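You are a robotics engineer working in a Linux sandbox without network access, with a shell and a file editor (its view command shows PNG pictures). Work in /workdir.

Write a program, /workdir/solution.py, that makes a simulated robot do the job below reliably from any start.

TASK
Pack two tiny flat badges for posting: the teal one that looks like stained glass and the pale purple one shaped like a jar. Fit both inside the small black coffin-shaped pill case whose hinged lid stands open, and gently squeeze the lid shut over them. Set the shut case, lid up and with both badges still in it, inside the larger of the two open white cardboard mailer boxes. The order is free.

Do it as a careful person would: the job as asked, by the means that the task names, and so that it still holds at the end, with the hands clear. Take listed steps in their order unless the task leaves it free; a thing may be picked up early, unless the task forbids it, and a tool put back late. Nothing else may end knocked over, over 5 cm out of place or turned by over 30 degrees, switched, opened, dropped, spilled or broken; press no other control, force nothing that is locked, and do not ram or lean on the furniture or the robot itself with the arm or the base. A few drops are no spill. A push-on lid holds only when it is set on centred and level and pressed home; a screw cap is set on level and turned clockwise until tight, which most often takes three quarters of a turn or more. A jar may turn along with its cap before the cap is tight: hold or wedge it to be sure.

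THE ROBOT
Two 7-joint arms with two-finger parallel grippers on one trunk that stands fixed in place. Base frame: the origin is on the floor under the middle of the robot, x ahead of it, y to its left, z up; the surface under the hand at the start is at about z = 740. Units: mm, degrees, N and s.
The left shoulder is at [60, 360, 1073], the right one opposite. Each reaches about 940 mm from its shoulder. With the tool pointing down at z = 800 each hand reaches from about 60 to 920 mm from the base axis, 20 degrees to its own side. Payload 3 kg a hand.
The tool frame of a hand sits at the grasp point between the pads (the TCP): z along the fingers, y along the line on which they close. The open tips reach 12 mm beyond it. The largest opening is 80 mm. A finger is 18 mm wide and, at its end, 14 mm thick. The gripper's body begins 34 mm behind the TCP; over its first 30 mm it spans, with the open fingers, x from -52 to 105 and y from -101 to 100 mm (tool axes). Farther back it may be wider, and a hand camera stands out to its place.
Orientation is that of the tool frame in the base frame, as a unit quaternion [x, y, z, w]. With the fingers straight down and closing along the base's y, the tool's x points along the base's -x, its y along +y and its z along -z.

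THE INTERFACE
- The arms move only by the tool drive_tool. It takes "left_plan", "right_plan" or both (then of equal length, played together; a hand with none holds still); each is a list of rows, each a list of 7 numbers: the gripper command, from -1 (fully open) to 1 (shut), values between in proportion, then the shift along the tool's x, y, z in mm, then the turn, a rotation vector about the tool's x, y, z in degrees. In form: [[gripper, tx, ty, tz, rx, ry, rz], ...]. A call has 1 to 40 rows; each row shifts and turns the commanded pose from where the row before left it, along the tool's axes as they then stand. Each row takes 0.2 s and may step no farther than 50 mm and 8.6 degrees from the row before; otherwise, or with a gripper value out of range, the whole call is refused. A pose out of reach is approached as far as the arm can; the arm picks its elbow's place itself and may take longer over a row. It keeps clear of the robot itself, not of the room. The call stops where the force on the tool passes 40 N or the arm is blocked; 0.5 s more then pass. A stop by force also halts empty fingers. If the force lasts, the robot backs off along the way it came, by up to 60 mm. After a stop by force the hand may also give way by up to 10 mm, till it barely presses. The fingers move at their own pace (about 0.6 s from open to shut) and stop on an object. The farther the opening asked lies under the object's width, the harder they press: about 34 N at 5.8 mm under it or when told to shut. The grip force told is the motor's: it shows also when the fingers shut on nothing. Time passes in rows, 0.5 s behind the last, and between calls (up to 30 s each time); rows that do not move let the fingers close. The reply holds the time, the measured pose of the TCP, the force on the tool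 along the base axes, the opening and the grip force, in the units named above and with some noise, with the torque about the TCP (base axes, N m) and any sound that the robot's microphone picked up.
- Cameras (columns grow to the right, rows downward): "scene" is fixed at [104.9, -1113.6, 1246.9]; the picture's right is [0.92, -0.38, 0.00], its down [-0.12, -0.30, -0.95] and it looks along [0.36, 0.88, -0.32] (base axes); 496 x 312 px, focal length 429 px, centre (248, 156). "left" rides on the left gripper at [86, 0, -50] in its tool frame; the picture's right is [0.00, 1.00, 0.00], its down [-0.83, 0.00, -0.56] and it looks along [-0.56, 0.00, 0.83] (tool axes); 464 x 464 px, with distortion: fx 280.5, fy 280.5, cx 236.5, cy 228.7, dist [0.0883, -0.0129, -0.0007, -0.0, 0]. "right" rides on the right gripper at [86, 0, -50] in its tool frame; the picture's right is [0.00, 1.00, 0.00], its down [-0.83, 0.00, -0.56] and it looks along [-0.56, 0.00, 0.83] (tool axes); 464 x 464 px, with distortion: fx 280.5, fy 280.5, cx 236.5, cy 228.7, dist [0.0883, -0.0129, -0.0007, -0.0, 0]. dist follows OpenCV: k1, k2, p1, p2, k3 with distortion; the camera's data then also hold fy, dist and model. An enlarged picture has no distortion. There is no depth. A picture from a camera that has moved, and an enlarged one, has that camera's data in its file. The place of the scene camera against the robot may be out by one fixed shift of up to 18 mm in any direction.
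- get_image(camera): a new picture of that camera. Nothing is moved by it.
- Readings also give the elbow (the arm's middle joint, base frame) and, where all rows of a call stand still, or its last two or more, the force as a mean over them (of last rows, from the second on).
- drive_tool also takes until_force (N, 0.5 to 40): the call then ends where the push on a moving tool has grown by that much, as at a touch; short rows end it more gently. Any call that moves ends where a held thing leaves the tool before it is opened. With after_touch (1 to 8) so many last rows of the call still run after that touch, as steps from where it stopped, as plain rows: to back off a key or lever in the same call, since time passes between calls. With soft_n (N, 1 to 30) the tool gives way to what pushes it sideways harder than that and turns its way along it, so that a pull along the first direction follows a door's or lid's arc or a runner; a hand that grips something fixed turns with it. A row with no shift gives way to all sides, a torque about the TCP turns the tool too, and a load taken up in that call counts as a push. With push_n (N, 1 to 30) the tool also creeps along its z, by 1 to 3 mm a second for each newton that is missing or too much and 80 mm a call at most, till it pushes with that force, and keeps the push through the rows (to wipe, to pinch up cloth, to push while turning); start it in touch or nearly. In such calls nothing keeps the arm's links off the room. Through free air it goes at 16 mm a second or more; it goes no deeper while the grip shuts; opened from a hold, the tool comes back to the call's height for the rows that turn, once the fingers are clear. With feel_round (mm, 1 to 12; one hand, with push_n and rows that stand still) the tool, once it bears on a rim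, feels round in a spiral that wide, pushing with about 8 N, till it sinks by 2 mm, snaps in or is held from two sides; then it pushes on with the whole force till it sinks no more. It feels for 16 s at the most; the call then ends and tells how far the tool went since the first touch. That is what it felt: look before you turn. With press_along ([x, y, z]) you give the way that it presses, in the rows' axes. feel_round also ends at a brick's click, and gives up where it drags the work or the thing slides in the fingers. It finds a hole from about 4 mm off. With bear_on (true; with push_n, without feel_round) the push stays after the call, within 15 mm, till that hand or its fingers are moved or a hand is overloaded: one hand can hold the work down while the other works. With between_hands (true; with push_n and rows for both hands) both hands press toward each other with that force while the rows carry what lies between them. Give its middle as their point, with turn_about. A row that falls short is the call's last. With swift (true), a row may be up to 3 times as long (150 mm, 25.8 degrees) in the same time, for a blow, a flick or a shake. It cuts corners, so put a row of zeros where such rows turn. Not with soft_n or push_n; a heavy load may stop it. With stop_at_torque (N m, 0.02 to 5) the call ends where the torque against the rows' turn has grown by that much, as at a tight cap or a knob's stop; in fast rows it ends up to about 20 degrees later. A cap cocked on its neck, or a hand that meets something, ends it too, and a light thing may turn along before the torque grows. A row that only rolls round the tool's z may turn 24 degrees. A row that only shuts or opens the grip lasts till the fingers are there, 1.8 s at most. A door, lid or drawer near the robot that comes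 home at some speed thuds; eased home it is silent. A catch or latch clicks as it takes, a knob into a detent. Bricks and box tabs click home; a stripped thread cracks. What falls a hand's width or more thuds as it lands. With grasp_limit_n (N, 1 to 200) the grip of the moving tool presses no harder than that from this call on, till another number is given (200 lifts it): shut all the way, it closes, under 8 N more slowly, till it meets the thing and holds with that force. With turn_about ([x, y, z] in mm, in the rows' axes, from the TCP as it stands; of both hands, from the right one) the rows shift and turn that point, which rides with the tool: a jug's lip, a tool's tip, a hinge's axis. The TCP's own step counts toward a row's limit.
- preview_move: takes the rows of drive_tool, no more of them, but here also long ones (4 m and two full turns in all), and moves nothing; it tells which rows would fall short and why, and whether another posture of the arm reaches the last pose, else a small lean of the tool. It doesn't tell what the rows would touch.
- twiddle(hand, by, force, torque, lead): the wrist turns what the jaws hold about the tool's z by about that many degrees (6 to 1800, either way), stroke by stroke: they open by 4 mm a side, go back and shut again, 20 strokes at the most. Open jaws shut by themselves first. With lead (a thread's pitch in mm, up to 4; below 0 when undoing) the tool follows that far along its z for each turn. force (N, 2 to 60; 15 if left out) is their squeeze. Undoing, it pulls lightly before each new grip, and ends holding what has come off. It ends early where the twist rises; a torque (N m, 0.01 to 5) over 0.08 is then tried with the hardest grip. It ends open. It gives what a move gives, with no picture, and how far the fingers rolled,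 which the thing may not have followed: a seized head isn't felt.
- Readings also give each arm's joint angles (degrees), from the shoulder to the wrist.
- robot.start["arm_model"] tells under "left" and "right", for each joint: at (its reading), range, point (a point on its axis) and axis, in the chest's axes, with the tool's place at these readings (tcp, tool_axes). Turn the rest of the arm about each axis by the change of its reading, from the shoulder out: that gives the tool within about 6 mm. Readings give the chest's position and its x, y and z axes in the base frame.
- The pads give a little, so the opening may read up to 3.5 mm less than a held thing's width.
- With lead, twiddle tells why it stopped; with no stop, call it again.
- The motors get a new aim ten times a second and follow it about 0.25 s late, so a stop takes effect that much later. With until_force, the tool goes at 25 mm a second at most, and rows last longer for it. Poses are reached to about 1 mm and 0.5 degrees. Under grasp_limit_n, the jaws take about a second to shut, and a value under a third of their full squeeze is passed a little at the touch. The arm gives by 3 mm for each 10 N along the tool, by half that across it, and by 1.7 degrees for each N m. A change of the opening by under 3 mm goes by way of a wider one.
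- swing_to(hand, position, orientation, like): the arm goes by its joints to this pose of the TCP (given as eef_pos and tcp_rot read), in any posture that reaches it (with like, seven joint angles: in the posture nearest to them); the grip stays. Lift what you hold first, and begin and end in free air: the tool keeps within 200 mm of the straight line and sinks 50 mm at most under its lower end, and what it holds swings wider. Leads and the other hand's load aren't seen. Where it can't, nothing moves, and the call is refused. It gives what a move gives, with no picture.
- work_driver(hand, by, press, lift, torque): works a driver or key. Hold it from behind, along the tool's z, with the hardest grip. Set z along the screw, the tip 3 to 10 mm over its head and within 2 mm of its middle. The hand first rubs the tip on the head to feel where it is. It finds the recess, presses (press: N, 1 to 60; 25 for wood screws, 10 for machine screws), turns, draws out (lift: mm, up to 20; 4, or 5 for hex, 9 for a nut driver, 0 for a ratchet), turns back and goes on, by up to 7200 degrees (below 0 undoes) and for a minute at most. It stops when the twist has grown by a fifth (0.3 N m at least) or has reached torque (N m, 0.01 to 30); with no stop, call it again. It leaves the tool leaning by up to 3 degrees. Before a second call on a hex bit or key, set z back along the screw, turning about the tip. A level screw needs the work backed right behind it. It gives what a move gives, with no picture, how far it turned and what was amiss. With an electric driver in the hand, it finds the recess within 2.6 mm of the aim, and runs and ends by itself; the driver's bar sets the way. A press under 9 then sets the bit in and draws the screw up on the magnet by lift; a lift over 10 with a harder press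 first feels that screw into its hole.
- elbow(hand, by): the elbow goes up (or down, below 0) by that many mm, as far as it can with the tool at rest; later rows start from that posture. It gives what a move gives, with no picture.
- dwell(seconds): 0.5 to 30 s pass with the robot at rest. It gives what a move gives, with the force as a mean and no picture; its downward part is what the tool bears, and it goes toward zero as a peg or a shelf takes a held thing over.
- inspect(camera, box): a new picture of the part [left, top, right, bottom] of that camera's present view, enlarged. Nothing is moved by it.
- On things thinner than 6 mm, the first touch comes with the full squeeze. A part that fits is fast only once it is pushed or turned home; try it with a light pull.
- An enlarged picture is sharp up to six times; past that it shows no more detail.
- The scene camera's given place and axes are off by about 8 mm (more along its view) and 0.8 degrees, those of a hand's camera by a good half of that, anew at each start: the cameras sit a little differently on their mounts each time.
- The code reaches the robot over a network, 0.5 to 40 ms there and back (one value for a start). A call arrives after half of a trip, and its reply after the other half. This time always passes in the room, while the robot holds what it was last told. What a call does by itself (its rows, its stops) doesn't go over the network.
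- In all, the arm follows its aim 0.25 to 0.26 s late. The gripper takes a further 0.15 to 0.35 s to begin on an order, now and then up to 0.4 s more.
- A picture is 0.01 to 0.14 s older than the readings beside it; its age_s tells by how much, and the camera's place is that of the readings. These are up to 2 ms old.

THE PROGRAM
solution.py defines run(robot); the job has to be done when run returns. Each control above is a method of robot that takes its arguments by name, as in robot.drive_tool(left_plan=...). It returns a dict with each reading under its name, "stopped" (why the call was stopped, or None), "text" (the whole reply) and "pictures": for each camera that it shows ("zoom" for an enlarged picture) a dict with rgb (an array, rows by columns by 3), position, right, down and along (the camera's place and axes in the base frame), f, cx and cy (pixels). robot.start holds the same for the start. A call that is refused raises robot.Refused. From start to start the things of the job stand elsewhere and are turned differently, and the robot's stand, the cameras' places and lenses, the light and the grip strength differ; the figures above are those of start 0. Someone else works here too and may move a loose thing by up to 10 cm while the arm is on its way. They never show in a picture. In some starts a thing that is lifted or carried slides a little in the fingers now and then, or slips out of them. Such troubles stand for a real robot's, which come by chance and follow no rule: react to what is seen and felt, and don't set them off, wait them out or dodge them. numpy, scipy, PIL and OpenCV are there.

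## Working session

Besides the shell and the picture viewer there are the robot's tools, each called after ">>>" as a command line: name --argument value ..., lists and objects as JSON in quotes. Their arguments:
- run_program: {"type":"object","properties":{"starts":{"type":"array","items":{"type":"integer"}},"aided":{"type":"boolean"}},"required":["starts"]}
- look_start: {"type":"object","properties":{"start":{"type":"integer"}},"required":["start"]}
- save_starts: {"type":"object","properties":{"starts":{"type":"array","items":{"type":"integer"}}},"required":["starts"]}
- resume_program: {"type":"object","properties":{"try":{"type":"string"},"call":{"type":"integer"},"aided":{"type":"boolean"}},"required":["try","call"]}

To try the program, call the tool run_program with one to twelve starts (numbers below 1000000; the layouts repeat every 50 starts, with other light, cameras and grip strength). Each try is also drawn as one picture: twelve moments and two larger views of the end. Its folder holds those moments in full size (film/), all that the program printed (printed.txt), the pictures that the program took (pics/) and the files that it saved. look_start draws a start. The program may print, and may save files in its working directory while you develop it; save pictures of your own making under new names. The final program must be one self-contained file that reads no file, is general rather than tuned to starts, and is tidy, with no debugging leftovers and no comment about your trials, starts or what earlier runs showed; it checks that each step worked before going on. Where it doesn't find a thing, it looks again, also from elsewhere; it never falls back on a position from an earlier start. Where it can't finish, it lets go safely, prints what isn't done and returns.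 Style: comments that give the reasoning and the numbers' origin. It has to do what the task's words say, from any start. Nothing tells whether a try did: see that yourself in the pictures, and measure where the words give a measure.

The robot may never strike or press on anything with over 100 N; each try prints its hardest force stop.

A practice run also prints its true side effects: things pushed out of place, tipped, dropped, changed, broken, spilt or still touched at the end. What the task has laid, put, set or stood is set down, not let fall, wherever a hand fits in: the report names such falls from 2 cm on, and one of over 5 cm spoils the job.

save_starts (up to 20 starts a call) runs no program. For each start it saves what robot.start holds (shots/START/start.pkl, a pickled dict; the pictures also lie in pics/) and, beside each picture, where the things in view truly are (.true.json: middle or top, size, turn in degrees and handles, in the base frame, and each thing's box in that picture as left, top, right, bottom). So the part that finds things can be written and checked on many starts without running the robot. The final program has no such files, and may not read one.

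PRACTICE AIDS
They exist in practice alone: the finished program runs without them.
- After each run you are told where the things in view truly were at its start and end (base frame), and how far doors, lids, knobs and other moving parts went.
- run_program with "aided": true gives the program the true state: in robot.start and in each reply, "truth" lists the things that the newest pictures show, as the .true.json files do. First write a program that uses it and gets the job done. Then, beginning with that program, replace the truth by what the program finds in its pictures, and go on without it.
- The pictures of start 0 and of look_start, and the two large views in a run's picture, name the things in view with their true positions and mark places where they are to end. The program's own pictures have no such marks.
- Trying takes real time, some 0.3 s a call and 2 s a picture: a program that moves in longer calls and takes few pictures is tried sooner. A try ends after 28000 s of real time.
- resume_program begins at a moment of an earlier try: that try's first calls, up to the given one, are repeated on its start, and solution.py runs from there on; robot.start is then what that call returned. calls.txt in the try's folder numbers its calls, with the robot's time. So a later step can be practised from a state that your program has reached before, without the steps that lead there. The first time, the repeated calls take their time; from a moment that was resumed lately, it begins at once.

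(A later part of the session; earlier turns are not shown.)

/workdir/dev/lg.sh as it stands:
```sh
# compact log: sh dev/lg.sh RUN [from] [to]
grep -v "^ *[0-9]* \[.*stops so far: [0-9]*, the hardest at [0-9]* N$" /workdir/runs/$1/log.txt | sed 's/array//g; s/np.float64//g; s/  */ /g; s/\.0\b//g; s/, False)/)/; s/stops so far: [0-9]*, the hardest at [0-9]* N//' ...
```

>>> run_program --starts '[350,358,359,360,361,362]' --aided true

```text
start 350: the program ran to its end; ended at 708 s after 429 calls; force stops 0; side effects: pill case tipped; white mailer box was pushed out of place; white mailer box lid was changed; white mailer box tuck was changed; pill case was dropped, not set down; hinged pill case was let fall 8 cm into its place; picture: runs/035_start350/film.png
truly, at the start (base frame, mm): stained glass badge middle [462.0, -345.0, 741.0], turned -150.0 degrees; hinged pill case middle [564.0, 122.0, 748.0], turned 1.0 degrees; pill case lid middle [533.0, 121.0, 772.0], turned to 115.0 degrees (shut 0.0, open 115.0); large white mailer box top [700.0, -161.0, 762.0], turned -132.0 degrees; right dust flap of the large white mailer box middle [637.0, -227.0, 844.0], turned to 125.0 degrees (shut 0.0, open 200.0); plush bat middle [677.0, 236.0, 793.0]; sealed tube of pins middle [586.0, 267.0, 756.0], turned -65.0 degrees; string doll middle [608.0, 235.0, 752.0], turned -90.0 degrees; lid of the large white mailer box middle [622.0, -90.0, 817.0], turned to 192.4 degrees (shut 0.0, open 205.0); pen button middle [479.0, 247.0, 746.0], slid to -0.0 (shut 0.0, open 5.0); bookmark middle [435.0, 223.0, 745.0], turned -90.0 degrees; heart box lid middle [370.0, 81.0, 786.0], turned -90.0 degrees; skull charm middle [471.0, 285.0, 743.0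], turned -90.0 degrees; tuck of the large white mailer box middle [578.0, -50.0, 806.0], turned to 86.0 degrees (shut 0.0, open 90.0); spider pen middle [406.0, 252.0, 747.0], turned -95.0 degrees; skeleton leg middle [542.0, 336.0, 753.0], turned to 9.3 degrees (shut -45.0, open 45.0)
truly, at the end (base frame, mm): hinged pill case middle [617.0, -57.0, 784.0], turned -38.0 degrees; pill case lid middle [612.0, -50.0, 792.0], turned to -0.0 degrees (shut 0.0, open 115.0); coffin box lid middle [409.0, 398.0, 782.0], turned -90.0 degrees; printed zip pouch middle [405.0, 556.0, 756.0], its own corners [[348.0, 641.0, 753.0], [320.0, 480.0, 754.0], [498.0, 451.0, 759.0], [507.0, 683.0, 757.0]], 97% lying open; coffin box middle [409.0, 398.0, 759.0], turned -90.0 degrees; key ring middle [454.0, -556.0, 742.0], turned to 0.0 degrees (shut -80.0, open 80.0); cat keychain middle [401.0, -548.0, 742.0], turned -90.0 degrees; potion bottle ornament middle [547.0, 428.0, 748.0], turned -90.0 degrees; ghost earrings on card middle [385.0, 343.0, 747.0], turned -90.0 degrees; potion bottle ornament middle [553.0, 444.0, 744.0], turned -90.0 degrees; rag doll charm middle [492.0, 353.0, 747.0], turned -90.0 degrees; oval ghost plaque middle [420.0, -750.0, 742.0], turned -90.0 degrees; skeleton leg middle [538.0, 361.0, 754.0], turned to -15.0 degrees (shut -45.0, open 45.0); potion bottle ornament middle [585.0, 432.0, 746.0], turned -90.0 degrees; skeleton hand on backing card middle [563.0, 565.0, 743.0], turned -90.0 degrees; skeleton arm middle [597.0, 401.0, 756.0], turned to 0.0 degrees (shut -45.0, open 45.0)
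truly, parts that move: pill case lid turns from 0 (shut) to 115 (open) degrees: 115 at the start, 0 to 115 on the way, -0 at the end; right dust flap of the large white mailer box turns from 0 (shut) to 200 (open) degrees: 125 at the start, 125 to 125 on the way, 125 at the end; lid of the large white mailer box turns from 0 (shut) to 205 (open) degrees: 192.4 at the start, 192.4 to 205 on the way, 205 at the end; pen button slides from 0 (shut) to 5 (open) mm: -0 at the start, -0 to -0 on the way, -0 at the end; tuck of the large white mailer box turns from 0 (shut) to 90 (open) degrees: 86 at the start, 65.1 to 86 on the way, 65.1 at the end; skeleton leg turns from -45 (shut) to 45 (open) degrees: 9.3 at the start, -15 to 9.3 on the way, -15 at the end; skeleton arm turns from -45 (shut) to 45 (open) degrees: 0.8 at the start, 0 to 0.8 on the way, 0 at the end; key ring turns from -80 (shut) to 80 (open) degrees: 0 at the start, -0.1 to 0 on the way, 0 at the end
Setback: the jar badge is no longer under the hand.
Setback: the pill case slipped out of the fingers.
Setback: the right hand found nothing to rest on at [604. -39. 808.].
Setback: the right hand met something at [612. -46. 796.].
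Setback: the left hand met something at [611. -43. 795.].
Not done: the case is not in the mailer.

start 358: the program ran to its end; ended at 602 s after 369 calls; force stops 0; side effects: pill case tipped; pill case was dropped, not set down; hinged pill case was let fall 8 cm into its place; picture: runs/035_start358/film.png
truly, at the start (base frame, mm): stained glass badge middle [489.0, -360.0, 741.0], turned 33.0 degrees; hinged pill case middle [653.0, 181.0, 748.0], turned 39.0 degrees; skull jar badge middle [429.0, 33.0, 741.0], turned 93.0 degrees; pill case lid middle [629.0, 161.0, 772.0], turned to 115.0 degrees (shut 0.0, open 115.0); large white mailer box top [800.0, -111.0, 762.0], turned -132.0 degrees; right dust flap of the large white mailer box middle [737.0, -177.0, 844.0], turned to 125.0 degrees (shut 0.0, open 200.0); small coffin box lid middle [735.0, -339.0, 772.0], turned -90.0 degrees; tuck of the brown mailer box middle [895.0, -284.0, 884.0], turned to 78.0 degrees (shut 0.0, open 90.0); lid of the large white mailer box middle [722.0, -40.0, 817.0], turned to 192.4 degrees (shut 0.0, open 205.0); small coffin box middle [735.0, -339.0, 755.0], turned -90.0 degrees; right dust flap of the brown mailer box middle [828.0, -346.0, 810.0], turned to 96.0 degrees (shut 0.0, open 200.0); feather page marker middle [501.0, 287.0, 743.0], turned -90.0 degrees; spider pen middle [506.0, 302.0, 747.0], turned -95.0 degrees; feather page marker middle [502.0, 284.0, 742.0], turned -90.0 degrees; feather page marker middle [504.0, 279.0, 741.0], turned -90.0 degrees; heart box lid middle [470.0, 131.0, 786.0], turned -90.0 degrees
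truly, at the end (base frame, mm): hinged pill case middle [679.0, 40.0, 779.0], turned -133.0 degrees; pill case lid middle [672.0, 49.0, 778.0], turned to 0.1 degrees (shut 0.0, open 115.0); coffin box lid middle [509.0, 448.0, 782.0], turned -90.0 degrees; coffin box middle [509.0, 448.0, 759.0], turned -90.0 degrees; ghost earrings on card middle [485.0, 393.0, 747.0], turned -90.0 degrees; oval ghost plaque middle [520.0, -700.0, 742.0], turned -90.0 degrees; printed zip pouch middle [505.0, 606.0, 756.0], its own corners [[448.0, 691.0, 753.0], [420.0, 530.0, 754.0], [598.0, 501.0, 759.0], [607.0, 733.0, 757.0]], 97% lying open; cat keychain middle [501.0, -498.0, 742.0], turned -90.0 degrees; sticky note pack middle [510.0, 346.0, 744.0], turned -90.0 degrees; key ring middle [554.0, -506.0, 742.0], turned to 0.0 degrees (shut -80.0, open 80.0); rag doll charm middle [592.0, 403.0, 747.0], turned -90.0 degrees; spider pen middle [506.0, 303.0, 747.0], turned -93.0 degrees; feather page marker middle [501.0, 287.0, 743.0], turned -90.0 degrees; zombie charm middle [587.0, 364.0, 741.0], turned -90.0 degrees; feather page marker middle [502.0, 284.0, 742.0], turned -90.0 degrees; skull charm middle [571.0, 334.0, 743.0], turned -90.0 degrees
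truly, parts that move: pill case lid turns from 0 (shut) to 115 (open) degrees: 115 at the start, -0 to 115 on the way, 0.1 at the end; right dust flap of the large white mailer box turns from 0 (shut) to 200 (open) degrees: 125 at the start, 125 to 125 on the way, 125 at the end; tuck of the brown mailer box turns from 0 (shut) to 90 (open) degrees: 78 at the start, 78 to 78 on the way, 78 at the end; lid of the large white mailer box turns from 0 (shut) to 205 (open) degrees: 192.4 at the start, 192.4 to 204.6 on the way, 204.6 at the end; right dust flap of the brown mailer box turns from 0 (shut) to 200 (open) degrees: 96 at the start, 96 to 96 on the way, 96 at the end; key ring turns from -80 (shut) to 80 (open) degrees: -0.1 at the start, -0.1 to 0 on the way, 0 at the end; tuck of the large white mailer box turns from 0 (shut) to 90 (open) degrees: 86 at the start, 84.1 to 86 on the way, 84.1 at the end; left dust flap of the large white mailer box turns from 0 (shut) to 200 (open) degrees: 96 at the start, 96 to 96 on the way, 96 at the end
Setback: the pill case is no longer under the hand.
Setback: the left hand met something at [596. 187. 762.].
Setback: the pill case is not where it was.
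Setback: the pill case slipped out of the fingers.
Setback: the left hand did not get to [ 409.  -55. 1023.].
Not done: the pill case was not found; the case is not in the mailer.

start 359: the program ran to its end; ended at 391 s after 225 calls; force stops 0; side effects: white mailer box lid was changed; picture: runs/035_start359/film.png
truly, at the start (base frame, mm): stained glass badge middle [403.0, -189.0, 741.0], turned 176.0 degrees; hinged pill case middle [570.0, 124.0, 748.0], turned -90.0 degrees; skull jar badge middle [516.0, 102.0, 741.0], turned 90.0 degrees; pill case lid middle [570.0, 155.0, 772.0], turned to 115.0 degrees (shut 0.0, open 115.0); large white mailer box top [750.0, -111.0, 762.0], turned -132.0 degrees; right dust flap of the large white mailer box middle [687.0, -177.0, 844.0], turned to 125.0 degrees (shut 0.0, open 200.0); spider pen middle [456.0, 302.0, 747.0], turned -95.0 degrees; feather page marker middle [451.0, 287.0, 743.0], turned -90.0 degrees; coffin box lid middle [459.0, 448.0, 782.0], turned -90.0 degrees; feather page marker middle [452.0, 284.0, 742.0], turned -90.0 degrees; bookmark middle [485.0, 273.0, 745.0], turned -90.0 degrees; sticky note pack middle [460.0, 346.0, 744.0], turned -90.0 degrees; feather page marker middle [454.0, 279.0, 741.0], turned -90.0 degrees; heart box lid middle [420.0, 131.0, 786.0], turned -90.0 degrees; key ring middle [448.0, 240.0, 742.0], turned to -0.1 degrees (shut -80.0, open 80.0); tuck of the brown mailer box middle [845.0, -284.0, 884.0], turned to 78.0 degrees (shut 0.0, open 90.0)
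truly, at the end (base frame, mm): hinged pill case middle [750.0, -114.0, 770.0], turned -23.0 degrees; pill case lid middle [750.0, -112.0, 781.0], turned to -0.0 degrees (shut 0.0, open 115.0); coffin box lid middle [459.0, 448.0, 782.0], turned -90.0 degrees; coffin box middle [459.0, 448.0, 759.0], turned -90.0 degrees; ghost earrings on card middle [435.0, 393.0, 747.0], turned -90.0 degrees; oval ghost plaque middle [470.0, -700.0, 742.0], turned -90.0 degrees; printed zip pouch middle [455.0, 606.0, 756.0], its own corners [[398.0, 691.0, 753.0], [370.0, 530.0, 754.0], [548.0, 501.0, 759.0], [557.0, 733.0, 757.0]], 97% lying open; cat keychain middle [451.0, -498.0, 742.0], turned -90.0 degrees; rag doll charm middle [542.0, 403.0, 747.0], turned -90.0 degrees; sticky note pack middle [460.0, 346.0, 744.0], turned -90.0 degrees; key ring middle [504.0, -506.0, 742.0], turned to 0.0 degrees (shut -80.0, open 80.0); skeleton leg middle [588.0, 411.0, 754.0], turned to -15.0 degrees (shut -45.0, open 45.0); potion bottle ornament middle [597.0, 478.0, 748.0], turned -90.0 degrees; zombie charm middle [537.0, 364.0, 741.0], turned -90.0 degrees; spider pen middle [456.0, 302.0, 747.0], turned -95.0 degrees; skeleton leg middle [592.0, 386.0, 753.0], turned to 9.3 degrees (shut -45.0, open 45.0)
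truly, parts that move: pill case lid turns from 0 (shut) to 115 (open) degrees: 115 at the start, 0 to 115 on the way, -0 at the end; right dust flap of the large white mailer box turns from 0 (shut) to 200 (open) degrees: 125 at the start, 125 to 125 on the way, 125 at the end; key ring turns from -80 (shut) to 80 (open) degrees: -0.1 at the start, -0.1 to 0 on the way, 0 at the end; tuck of the brown mailer box turns from 0 (shut) to 90 (open) degrees: 78 at the start, 78 to 78 on the way, 78 at the end; skeleton leg turns from -45 (shut) to 45 (open) degrees: -15 at the start, -15 to -15 on the way, -15 at the end; pen button slides from 0 (shut) to 5 (open) mm: -0 at the start, -0 to -0 on the way, -0 at the end; tuck of the large white mailer box turns from 0 (shut) to 90 (open) degrees: 86 at the start, 79.2 to 86 on the way, 79.2 at the end; lid of the large white mailer box turns from 0 (shut) to 205 (open) degrees: 192.4 at the start, 192.4 to 204.9 on the way, 204.9 at the end
Setback: the pill case slipped out of the fingers.
Done.

start 360: the program ran to its end; ended at 415 s after 250 calls; force stops 0; side effects: white mailer box lid was changed; picture: runs/035_start360/film.png
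truly, at the start (base frame, mm): stained glass badge middle [436.0, -124.0, 741.0], turned -121.0 degrees; hinged pill case middle [602.0, 43.0, 748.0], turned -132.0 degrees; skull jar badge middle [448.0, -177.0, 741.0], turned -102.0 degrees; pill case lid middle [622.0, 67.0, 772.0], turned to 115.0 degrees (shut 0.0, open 115.0); large white mailer box top [750.0, -211.0, 762.0], turned -132.0 degrees; right dust flap of the large white mailer box middle [687.0, -277.0, 844.0], turned to 125.0 degrees (shut 0.0, open 200.0); lid of the large white mailer box middle [672.0, -140.0, 817.0], turned to 192.4 degrees (shut 0.0, open 205.0); coffin box lid middle [459.0, 348.0, 782.0], turned -90.0 degrees; tuck of the large white mailer box middle [628.0, -100.0, 806.0], turned to 86.0 degrees (shut 0.0, open 90.0); pen button middle [529.0, 197.0, 746.0], slid to -0.0 (shut 0.0, open 5.0); skull charm middle [521.0, 234.0, 743.0], turned -90.0 degrees; left dust flap of the large white mailer box middle [804.0, -149.0, 848.0], turned to 96.0 degrees (shut 0.0, open 200.0); tuck of the brown mailer box middle [845.0, -384.0, 884.0], turned to 78.0 degrees (shut 0.0, open 90.0); spider pen middle [456.0, 202.0, 747.0], turned -95.0 degrees; skeleton leg middle [592.0, 286.0, 753.0], turned to 9.3 degrees (shut -45.0, open 45.0); zombie charm middle [537.0, 264.0, 741.0], turned -90.0 degrees
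truly, at the end (base frame, mm): hinged pill case middle [750.0, -197.0, 770.0], turned 154.0 degrees; pill case lid middle [750.0, -199.0, 781.0], turned to -0.0 degrees (shut 0.0, open 115.0); coffin box lid middle [459.0, 348.0, 782.0], turned -90.0 degrees; printed zip pouch middle [455.0, 506.0, 756.0], its own corners [[398.0, 591.0, 753.0], [370.0, 430.0, 754.0], [548.0, 401.0, 759.0], [557.0, 633.0, 757.0]], 97% lying open; cat keychain middle [451.0, -598.0, 742.0], turned -90.0 degrees; key ring middle [504.0, -606.0, 742.0], turned to 0.0 degrees (shut -80.0, open 80.0); coffin box middle [459.0, 348.0, 759.0], turned -90.0 degrees; ghost earrings on card middle [435.0, 293.0, 747.0], turned -90.0 degrees; postage stamp badge middle [550.0, -500.0, 741.0], turned -90.0 degrees; oval ghost plaque middle [470.0, -800.0, 742.0], turned -90.0 degrees; potion bottle ornament middle [597.0, 378.0, 748.0], turned -90.0 degrees; potion bottle ornament middle [603.0, 394.0, 744.0], turned -90.0 degrees; rag doll charm middle [542.0, 303.0, 747.0], turned -90.0 degrees; potion bottle ornament middle [635.0, 382.0, 746.0], turned -90.0 degrees; skeleton leg middle [588.0, 311.0, 754.0], turned to -15.0 degrees (shut -45.0, open 45.0); postal scale tare button middle [664.0, -655.0, 759.0], slid to -0.0 (shut 0.0, open 2.0)
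truly, parts that move: pill case lid turns from 0 (shut) to 115 (open) degrees: 115 at the start, -0 to 115 on the way, -0 at the end; right dust flap of the large white mailer box turns from 0 (shut) to 200 (open) degrees: 125 at the start, 125 to 125 on the way, 125 at the end; lid of the large white mailer box turns from 0 (shut) to 205 (open) degrees: 192.4 at the start, 192.4 to 205 on the way, 205 at the end; tuck of the large white mailer box turns from 0 (shut) to 90 (open) degrees: 86 at the start, 81.7 to 86 on the way, 81.7 at the end; pen button slides from 0 (shut) to 5 (open) mm: -0 at the start, -0 to -0 on the way, -0 at the end; left dust flap of the large white mailer box turns from 0 (shut) to 200 (open) degrees: 96 at the start, 96 to 96 on the way, 96 at the end; tuck of the brown mailer box turns from 0 (shut) to 90 (open) degrees: 78 at the start, 78 to 78 on the way, 78 at the end; skeleton leg turns from -45 (shut) to 45 (open) degrees: 9.3 at the start, -15 to 9.3 on the way, -15 at the end
Setback: the pill case slipped out of the fingers.
Done.

start 361: the program ran to its end; ended at 262 s after 166 calls; force stops 0; side effects: none; picture: runs/035_start361/film.png
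truly, at the start (base frame, mm): stained glass badge middle [312.0, -340.0, 741.0], turned -115.0 degrees; hinged pill case middle [610.0, 83.0, 748.0], turned -11.0 degrees; pill case lid middle [579.0, 88.0, 772.0], turned to 115.0 degrees (shut 0.0, open 115.0); large white mailer box top [700.0, -211.0, 762.0], turned -132.0 degrees; right dust flap of the large white mailer box middle [637.0, -277.0, 844.0], turned to 125.0 degrees (shut 0.0, open 200.0); pen button middle [479.0, 197.0, 746.0], slid to -0.0 (shut 0.0, open 5.0); plush bat middle [677.0, 186.0, 793.0]; sealed tube of pins middle [586.0, 217.0, 756.0], turned -65.0 degrees; bookmark middle [435.0, 173.0, 745.0], turned -90.0 degrees; skull charm middle [471.0, 235.0, 743.0], turned -90.0 degrees; heart box lid middle [370.0, 31.0, 786.0], turned -90.0 degrees; lid of the large white mailer box middle [622.0, -140.0, 817.0], turned to 192.4 degrees (shut 0.0, open 205.0); spider pen middle [406.0, 202.0, 747.0], turned -95.0 degrees; string doll middle [608.0, 185.0, 752.0], turned -90.0 degrees; skeleton leg middle [542.0, 286.0, 753.0], turned to 9.3 degrees (shut -45.0, open 45.0); zombie charm middle [487.0, 264.0, 741.0], turned -90.0 degrees
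truly, at the end (base frame, mm): stained glass badge middle [330.0, -340.0, 741.0], turned -167.0 degrees; hinged pill case middle [522.0, 73.0, 748.0], turned -27.0 degrees; skull jar badge middle [522.0, 79.0, 744.0], turned -16.0 degrees; pill case lid middle [493.0, 86.0, 772.0], turned to 115.0 degrees (shut 0.0, open 115.0); coffin box lid middle [409.0, 348.0, 782.0], turned -90.0 degrees; printed zip pouch middle [405.0, 506.0, 756.0], its own corners [[348.0, 591.0, 753.0], [320.0, 430.0, 754.0], [498.0, 401.0, 759.0], [507.0, 633.0, 757.0]], 97% lying open; cat keychain middle [401.0, -598.0, 742.0], turned -90.0 degrees; key ring middle [454.0, -606.0, 742.0], turned to 0.0 degrees (shut -80.0, open 80.0); back long flap of the tall grey carton middle [622.0, 736.0, 976.0], turned to 91.0 degrees (shut 0.0, open 200.0); coffin box middle [409.0, 348.0, 759.0], turned -90.0 degrees; skeleton sock middle [417.0, 619.0, 747.0], its own corners [[349.0, 647.0, 741.0], [294.0, 517.0, 738.0], [579.0, 602.0, 747.0], [591.0, 670.0, 742.0]], 100% lying open; skeleton hand on backing card middle [563.0, 515.0, 743.0], turned -90.0 degrees; postage stamp badge middle [500.0, -500.0, 741.0], turned -90.0 degrees; potion bottle ornament middle [547.0, 378.0, 748.0], turned -90.0 degrees; potion bottle ornament middle [553.0, 394.0, 744.0], turned -90.0 degrees; postal scale tare button middle [614.0, -655.0, 759.0], slid to -0.0 (shut 0.0, open 2.0)
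truly, parts that move: pill case lid turns from 0 (shut) to 115 (open) degrees: 115 at the start, 115 to 115 on the way, 115 at the end; right dust flap of the large white mailer box turns from 0 (shut) to 200 (open) degrees: 125 at the start, 125 to 125 on the way, 125 at the end; pen button slides from 0 (shut) to 5 (open) mm: -0 at the start, -0 to -0 on the way, -0 at the end; lid of the large white mailer box turns from 0 (shut) to 205 (open) degrees: 192.4 at the start, 192.4 to 192.4 on the way, 192.4 at the end; skeleton leg turns from -45 (shut) to 45 (open) degrees: 9.3 at the start, 9.3 to 9.3 on the way, 9.3 at the end; key ring turns from -80 (shut) to 80 (open) degrees: -0.1 at the start, -0.1 to 0 on the way, 0 at the end; back long flap of the tall grey carton turns from 0 (shut) to 200 (open) degrees: 91 at the start, 91 to 91 on the way, 91 at the end; postal scale tare button slides from 0 (shut) to 2 (open) mm: -0 at the start, -0 to -0 on the way, -0 at the end
Setback: the pill case is no longer under the hand.
Setback: the left hand did not get to [ 307. -341.  963.].
Setback: the left hand did not get to [ 682.   47. 1016.].
Setback: the left hand did not get to [ 686.   57. 1028.].
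Setback: the left hand did not get to [662.   7. 996.].
Setback: the left hand did not get to [ 682.   47. 1016.].
Not done: the teal badge was not found; the teal badge is not in the case; the lid is not shut; the case is not in the mailer.

start 362: the program ran to its end; ended at 355 s after 210 calls; force stops 0; side effects: white mailer box lid was changed; picture: runs/035_start362/film.png
truly, at the start (base frame, mm): stained glass badge middle [529.0, -361.0, 741.0], turned 5.0 degrees; hinged pill case middle [724.0, 143.0, 748.0], turned -139.0 degrees; skull jar badge middle [593.0, 71.0, 741.0], turned -41.0 degrees; pill case lid middle [747.0, 165.0, 772.0], turned to 115.0 degrees (shut 0.0, open 115.0); large white mailer box top [800.0, -161.0, 762.0], turned -132.0 degrees; right dust flap of the large white mailer box middle [737.0, -227.0, 844.0], turned to 125.0 degrees (shut 0.0, open 200.0); coffin box lid middle [509.0, 398.0, 782.0], turned -90.0 degrees; lid of the large white mailer box middle [722.0, -90.0, 817.0], turned to 192.4 degrees (shut 0.0, open 205.0); tuck of the large white mailer box middle [678.0, -50.0, 806.0], turned to 86.0 degrees (shut 0.0, open 90.0); rag doll charm middle [592.0, 353.0, 747.0], turned -90.0 degrees; sticky note pack middle [510.0, 296.0, 744.0], turned -90.0 degrees; skull charm middle [571.0, 284.0, 743.0], turned -90.0 degrees; skeleton leg middle [638.0, 361.0, 754.0], turned to -15.0 degrees (shut -45.0, open 45.0); zombie charm middle [587.0, 314.0, 741.0], turned -90.0 degrees; skeleton leg middle [642.0, 336.0, 753.0], turned to 9.3 degrees (shut -45.0, open 45.0); coffin box middle [509.0, 398.0, 759.0], turned -90.0 degrees
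truly, at the end (base frame, mm): hinged pill case middle [810.0, -158.0, 770.0], turned -28.0 degrees; pill case lid middle [810.0, -156.0, 781.0], turned to -0.0 degrees (shut 0.0, open 115.0); coffin box lid middle [509.0, 398.0, 782.0], turned -90.0 degrees; coffin box middle [509.0, 398.0, 759.0], turned -90.0 degrees; printed zip pouch middle [505.0, 556.0, 756.0], its own corners [[448.0, 641.0, 753.0], [420.0, 480.0, 754.0], [598.0, 451.0, 759.0], [607.0, 683.0, 757.0]], 97% lying open; cat keychain middle [501.0, -548.0, 742.0], turned -90.0 degrees; ghost earrings on card middle [485.0, 343.0, 747.0], turned -90.0 degrees; key ring middle [554.0, -556.0, 742.0], turned to 0.0 degrees (shut -80.0, open 80.0); oval ghost plaque middle [520.0, -750.0, 742.0], turned -90.0 degrees; sticky note pack middle [510.0, 296.0, 744.0], turned -90.0 degrees; rag doll charm middle [592.0, 353.0, 747.0], turned -90.0 degrees; skeleton sock middle [517.0, 669.0, 747.0], its own corners [[449.0, 697.0, 741.0], [394.0, 567.0, 738.0], [679.0, 652.0, 747.0], [691.0, 720.0, 742.0]], 100% lying open; potion bottle ornament middle [647.0, 428.0, 748.0], turned -90.0 degrees; zombie charm middle [587.0, 314.0, 741.0], turned -90.0 degrees; spider pen middle [506.0, 252.0, 747.0], turned -95.0 degrees; postage stamp badge middle [600.0, -450.0, 741.0], turned -90.0 degrees
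truly, parts that move: pill case lid turns from 0 (shut) to 115 (open) degrees: 115 at the start, -0 to 115 on the way, -0 at the end; right dust flap of the large white mailer box turns from 0 (shut) to 200 (open) degrees: 125 at the start, 125 to 125 on the way, 125 at the end; lid of the large white mailer box turns from 0 (shut) to 205 (open) degrees: 192.4 at the start, 192.4 to 204.9 on the way, 204.9 at the end; tuck of the large white mailer box turns from 0 (shut) to 90 (open) degrees: 86 at the start, 84.7 to 86 on the way, 84.7 at the end; skeleton leg turns from -45 (shut) to 45 (open) degrees: -15 at the start, -15 to -15 on the way, -15 at the end; skeleton leg turns from -45 (shut) to 45 (open) degrees: 9.3 at the start, 9.3 to 9.3 on the way, 9.3 at the end; pen button slides from 0 (shut) to 5 (open) mm: -0 at the start, -0 to -0 on the way, -0 at the end; skeleton leg turns from -45 (shut) to 45 (open) degrees: -15 at the start, -15 to 9.3 on the way, -15 at the end
Setback: the pill case slipped out of the fingers.
Done.
```

```bash
cd /workdir && sh dev/lg.sh 035_start361 1 900 | grep -v "level\|lies_in" | cut -c1-330 | tail -32; echo; sh dev/lg.sh 035_start358 1 900 | grep -v "level\|in box" | sed -n '/#### drop/,$p' | cut -c1-250 | head -12; echo;  sh dev/lg.sh 035_start350 1 900 | sed -n '/#### drop/,$p' | grep -v "level\|in box False" | cut -c1-165 | head -14
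```

```text
#53 look_round pill case
 64 sight pill case [520.7 73.6 740. 326.8 115. ] 0.95 ([522, 73, 748], -27, 0, 115)
#64 pick_badge jar badge right
 69 sight jar badge [ 336.3 -182.2 740. -5.8] ([338, -182, 741], -177, 0)
 way 0 0 38
 73 [336.8, -182.7, 752.4] 38.2 stopped in row 12 (rig..touch
 grip [ 336.7 -182.7 752.4] 15.8
 slid 1
#77 lay_badge right
 way right 178 0 0 26 18
 80 sight pill case [520.8 72.7 740. 326.7 115. ] 0.87 ([522, 73, 748], -27, 0, 115)
 slid 1
 84 [523, 78.2, 755.3] 15.8 stopped in row 29 (rig..touch
 88 sight pill case [521. 72.7 740. 326.7 115. ] 0.89 ([522, 73, 748], -27, 0, 115)
#88 nudge_badge teal badge
 nudge ('right', 120, -4, 2, ([ 334.1, -339.1, 740. , -3.5]))
 92 [310.6, -338.7, 755.9] 0.3 stopped in row 12 (rig..touch
#95 look_round teal badge
 98 [346.4, -55, 1003.4] 79.9 left hand out of reach, approached as far as the arm can: row 16 (row 16: the arm would meet the other arm; short by 42 mm and 7 degrees)
 !! the left hand did not get to [ 307. -341. 963.]
#98 survey
 113 [654.1, 71, 1011.2] 79.9 left hand out of reach, approached as far as the arm can: row 3 (row 3: joint 1 at its end (1 is at the shoulder); short by 3 mm and 0 degre
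 !! the left hand did not get to [ 682. 47. 1016.]
#113 survey
 132 [678.1, 71.1, 1027.6] 79.9 left hand out of reach, approached as far as the arm can: row 6 (row 6: joint 1 at its end (1 is at the shoulder); short by 16 mm and 4 de
 !! the left hand did not get to [ 686. 57. 1028.]
#132 survey
 147 [624.4, 35.4, 994.9] 79.9 left hand out of reach, approached as far as the arm can: row 3 (row 3: joint 1 at its end (1 is at the shoulder); short by 19 mm and 3 deg
 !! the left hand did not get to [662. 7. 996.]
#147 survey
 162 [651.5, 69, 1015.3] 79.9 left hand out of reach, approached as far as the arm can: row 3 (row 3: joint 1 at its end (1 is at the shoulder); short by 4 mm and 1 degre
 !! the left hand did not get to [ 682. 47. 1016.]

#### drop ('pill case', -94.47960677528062, 123.6910433528702, 887, -52.415132027823105, 0)
#201 look_round pill case
 212 sight pill case None ([679, 40, 779], -133, 90, 0.1)
#212 survey
 tumbled None ([679, 40, 779], -133, 90, 0.1)
 None {} [ 800.5 -108.7 760.1 47.7]
#260 survey
 tumbled None ([679, 40, 779], -133, 90, 0.1)
 None {} [ 800.5 -108.7 760.1 47.7]
#308 survey
 tumbled None ([679, 40, 779], -133, 90, 0.1)
 None {} [ 800.5 -108.7 760.1 47.7]

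#### drop ('pill case', -26.157500814775638, 76.50578719137474, 887, 1.3135522214225688, 0)
#178 look_round pill case
 187 sight pill case None ([613, -52, 787], -36, 36, -0)
#187 survey
 tumbled [615.2 -54.7 781.4 316.2 0. -34.9 0.6] ([613, -52, 787], -36, 36, -0)
 [615.2 -54.7 781.4 316.2 0. -34.9 0.6] {} [ 699.7 -160.7 762.1 47.7]
 drag ('right', 0, 0, 0, 0, ([511.2, 57.3, 740. , 316.2, 0. ]), ([-0., 0.]))
#235 slide_case right
 !! the right hand found nothing to rest on at [604. -39. 808.]
#242 look_round pill case
 251 sight pill case None ([617, -57, 785], -37, 37, -0)
#251 survey
 tumbled [619.5 -60.2 778.3 315.8 0. -36.9 0.3] ([617, -57, 785], -37, 37, -0)
 [619.5 -60.2 778.3 315.8 0. -36.9 0.3] {} [ 699.7 -160.7 762.1 47.7]
```

```bash
cd /workdir && ls && wc -l src/* && cat mk.sh && ls runs | tail -15
```

```text
dev
mk.sh
mks.sh
pics
runs
shots
solution.py
src
start0
tab.py
tmp
  372 src/a_view.py
   99 src/b_map.py
  368 src/c_find.py
  325 src/d_plan.py
  213 src/e_hand.py
  526 src/f_job.py
 1903 total
cd /workdir; if [ "$1" = final ]; then cat src/*.py > solution.py; else cat src/*.py dev/trace.py > solution.py; fi; python -c "import solution" && wc -l solution.py
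033_start327
034_start350
034_start351
034_start352
034_start353
034_start354
034_start355
034_start356
034_start357
035_start350
035_start358
035_start359
035_start360
035_start361
035_start362
```

```bash
cd /workdir && cat src/e_hand.py
```

```text
# ---------------------------------------------------------------- the hands

# Where each camera looks the table over from, at z = 1090: x, y, and the tool's yaw and pitch.
# The spots lie about 100 mm apart and out of line, so that edges of any direction show parallax.
SURVEY = {
    "left": ((330, 200, -20, 15), (420, 90, 0, 25), (340, -30, -20, 12), (480, -20, 20, 18),
             (520, 130, 0, 25), (620, 70, -20, 18), (620, 230, -70, 25), (740, 70, -110, 25),
             (740, 210, -90, 25), (500, 280, -50, 20)),
    "right": ((330, -400, 20, 15), (420, -290, 0, 25), (340, -150, 25, 12), (450, -50, 45, 18),
              (540, -130, 0, 25), (560, -270, -20, 18), (650, -160, 20, 15), (750, -130, 110, 25),
              (780, -300, 95, 25), (650, -400, 60, 22), (500, -450, 30, 20)),
}


@dataclass
class Load:
    """What a hand holds: its name, the way it was taken, where from, its corners in the tool
    frame, the opening under which it cannot be between the pads, the hand's pose at the grip,
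    and a picture of it from just before."""

    name: str
    way: Way
    origin: np.ndarray
    shape: np.ndarray
    least_gap: float
    grip: Pose
    picture: View
    unsure: bool = False  # it has slid or knocked against something, and must be taken anew
    spots_tried: tuple = ()  # where it could not be set down

    def slid(self, view):
        """How far it has moved along the tool's x since the fingers came round it, by the pattern
        on its top; None if that pattern does not show. The pads also centre it and turn it square."""
        def pattern(view, half, axes, origin):
            log = np.log(view.rgb.astype(np.float32) + 10)
            log += 2 * (log - log.mean(axis=2, keepdims=True))  # gloss changes the tint the least
            detail = blurred(log, 0.7) - blurred(log, 2.5)
            # With the contrast evened out, a shadow's edge counts no more than a printed line.
            detail /= np.sqrt(blurred((detail ** 2).mean(axis=2), 2.5) + 0.04 ** 2)[..., None]
            top = self.shape[:, 2].min()
            return view.flatten(detail, Grid(-half, half, 0.5), top, axes=axes, origin=origin)

        half = (0.35 * np.ptp(self.shape[:, :2], axis=0)).clip(0, 20)
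        field = pattern(view, half + [14, 4], view.axes, view.tcp)
        stamps = (pattern(self.picture, half, self.grip.axes @ turn("z", turned), self.grip.tcp)
                  for turned in range(-30, 31, 6))
        match = np.max([cv2.matchTemplate(field, stamp, cv2.TM_CCOEFF_NORMED) for stamp in stamps],
                       axis=(0, 2))
        return match.argmax() * 0.5 - 14 if match.max() > 0.33 else None


class Dropped(Stuck):
    """The hand's load has left the fingers."""

    def __init__(self, load, where):
        super().__init__(f"the {load.name} slipped out of the fingers")
        self.load, self.where = load, where


class Hand:
    """One arm with its gripper and its camera."""

    def __init__(self, robot, name):
        self.robot, self.name = robot, name
        self.side = 1 if name == "left" else -1
        self.shoulder = np.add(robot.start["chest position"], robot.start["arm_model"][name]["point"][0])
        # The right hand rests farther out: the left one may have to work in front of its shoulder.
        self.rest = Pose(np.array([420.0, 480.0 if name == "left" else -620.0, 1080.0]))
        self.mount, self.gains, self.levellings, self.load = None, np.ones(3), 0, None
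        self.read(robot.start)
        self.aim = self.pose

    def read(self, reply):
        tcp, turned, gap = (reply[f"{self.name}_{key}"] for key in ("eef_pos", "tcp_rot", "finger_gap"))
        self.pose = self.unwound(Pose.of(tcp, Rotation.from_quat(turned).as_matrix(), gap))

    def easy_yaw(self, point):
        """The tool's yaw with the last joint in the middle of its range of 164 degrees each way."""
        return bearing(point - self.shoulder) - 45 * self.side

    def unwound(self, pose):
        middle = self.easy_yaw(pose.tcp)
        return replace(pose, yaw=middle + wrapped(pose.yaw - middle))

    def stretch(self, pose):
        """How far the wrist is from the shoulder at pose."""
        along = pose.axes[:, 2]
        back = self.shoulder - pose.tcp + WRIST_BEHIND * along
        return np.hypot(back @ along, np.linalg.norm(np.cross(back, along)) - WRIST_BESIDE)

    def spare_reach(self, pose):
        """How many mm the arm has to spare at pose; below 0 also if the last joint lacks range."""
        if abs(wrapped(pose.yaw - self.easy_yaw(pose.tcp))) > 142:
            return -100.0
        stretch = self.stretch(pose)
        return min(ARM_LENGTH - stretch, stretch - ARM_FOLDED + ELBOW_PLAY)

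    def unfolded(self, pose):
        """The pose, leaned away from the shoulder if the elbow would otherwise meet its stop.
        Only down at the table, where the fingers must stay as planned, does it count on its play."""
        least = ARM_FOLDED - np.interp(pose.tcp[2], (TABLE + 20, TABLE + 50), (ELBOW_PLAY, 0))
        ahead, aside, _ = heading(bearing(pose.tcp - self.shoulder) - pose.yaw)
        leans = (replace(pose, pitch=pose.pitch + by * ahead, roll=pose.roll + by * aside)
                 for by in np.arange(0, 30, 0.5))
        return next((lean for lean in leans if self.stretch(lean) >= least), pose)

    def reaches(self, *poses, spare=7):
        return all(self.spare_reach(pose) > spare for pose in poses)

    def drive(self, *goals, step=45.0, **options):
        """Move straight through the goals, step mm a row, and come to rest. Gives the reply."""
        rows, last = [], self.aim
        for goal in goals:
            grip = 1.0 if self.load else float(np.clip(1 - goal.gap / 40, -1, 1))
            for stage in map(self.unfolded, last.steps(self.unwound(goal), step)):
                for pose in last.steps(stage, step + 1):
                    spin = Rotation.from_matrix(last.axes.T @ pose.axes).as_rotvec(degrees=True)
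                    rows.append([grip, *map(float, last.axes.T @ (pose.tcp - last.tcp)), *map(float, spin)])
                    last = pose
            rows.append([grip] + [0.0] * 6)  # the arm follows a row late and would cut the corner
        for first in range(0, len(rows), 40):
            try:
                reply = self.robot.drive_tool(**{f"{self.name}_plan": rows[first:first + 40]}, **options)
            except self.robot.Refused as why:
                self.aim = replace(self.pose, gap=self.aim.gap)
                raise Stuck(f"a move of the {self.name} hand was refused ({why})") from why
            self.read(reply)
            if reply["stopped"]:
                break
        # Rows count from the commanded pose, which the readings miss by a millimetre either way.
        arrived = np.linalg.norm(self.pose.tcp - last.tcp) < 10 and abs(self.pose.yaw - last.yaw) < 3
        trusted = np.linalg.norm(self.pose.tcp - last.tcp) < 2.5 and not reply["stopped"]
        self.aim = replace(self.pose.mixed(last, 0.5 * trusted), gap=last.gap)
        if self.load and self.pose.gap < self.load.least_gap:
            load, self.load = self.load, None
            raise Dropped(load, self.pose.tcp)
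        if not arrived and not (reply["stopped"] and "until_force" in options):
            raise Stuck(f"the {self.name} hand did not get to {last.tcp.round()}")
        return reply

    def ease(self, goal):
        """Go to goal at 25 mm/s, ready to stop at a touch; 3 N is five times the force's noise."""
        if self.drive(goal, step=5, until_force=3)["stopped"]:
            if self.load:
                self.load.unsure = True
            raise Stuck(f"the {self.name} hand met something at {self.pose.tcp.round()}")

    def touch_down(self, goal, early):
        """Feel for what the hand should come to rest on at goal, or up to early mm above it."""
        self.ease(goal.raised(early + 2))
        if not self.drive(goal.raised(-6), step=0.4, until_force=2)["stopped"]:
            raise Stuck(f"the {self.name} hand found nothing to rest on at {goal.tcp.round()}")

    def rub(self, *goals):
        """Slide what the fingertips rest on, bearing down with 5 N."""
        self.drive(*[goal.at_height(self.aim.tcp[2]) for goal in goals], step=3, push_n=5)

    def set_gap(self, gap, **options):
        """Move only the fingers. They may begin up to 0.75 s late."""
        self.drive(*[replace(self.aim, gap=gap)] * 2, **options)

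    def grip(self, name, way, spot, parts, view, force, gaps):
        """Shut on the thing that view shows at spot; the opening must then lie within gaps."""
        self.set_gap(0, grasp_limit_n=force)
        gap = self.pose.gap
        if not gaps[0] < gap < gaps[1]:
            self.set_gap(way.poses[0].gap)
            raise Stuck(f"the fingers shut to {gap} mm, which is not the {name}")
        shape = (np.vstack(parts) - self.pose.tcp) @ self.pose.axes
        self.load = Load(name, way, spot, shape, gaps[0], self.pose, view)
        self.aim = replace(self.aim, gap=gap)

    def release(self):
        """Open by 5.5 mm: clear of the pads' give, and no wider, for there are walls near."""
        self.load = None
        self.set_gap(self.pose.gap + 5.5)

    def look(self):
        picture = self.robot.get_image(camera=self.name)["pictures"][self.name]
        mount = np.zeros(6) if self.mount is None else self.mount
        view = View(picture, mount, self.gains, self.pose.tcp, self.pose.axes, self.pose.gap)
        if self.load:
            view.hide(self.load.shape)
        return view

    def level(self, views, case):
        """The survey's pictures all look down, so they leave the camera's height open by up to
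        5 mm. The open case, of known size and on the table, tells it; the mean of all looks counts."""
        fit, support = fit_outline(case_parts, case, (8, 8, 8, 8, 0), views,
                                   lambda view: darkness(view, case), 0.1, (5, 4, 2.5, 1.5))
        if support > 0.66:
            self.levellings += 1
            up = views[0].told_axes.T @ views[0].axes @ pointing_down(0, 20).T @ UP  # at the survey's pitch
            self.mount[:3] += up * (case[2] - fit[2]) / self.levellings

    def survey(self, shift):
        """Pictures from this hand's survey spots, all moved by shift. They go far above all things."""
        views = []
        for x, y, yaw, pitch in SURVEY[self.name]:
            self.drive(camera_at(np.array([x, y, 1090.0]) + shift, yaw, pitch))
            views.append(self.look())
        self.drive(self.rest)
        if self.mount is None:
            gains = white_balance(views)
            self.gains = self.gains * gains
            for view in views:
                view.balance(gains)
            self.mount = calibrate(views)
        if self.mount is None:
            raise Stuck(f"the {self.name} camera's pictures show too little to calibrate it")
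        return views
```

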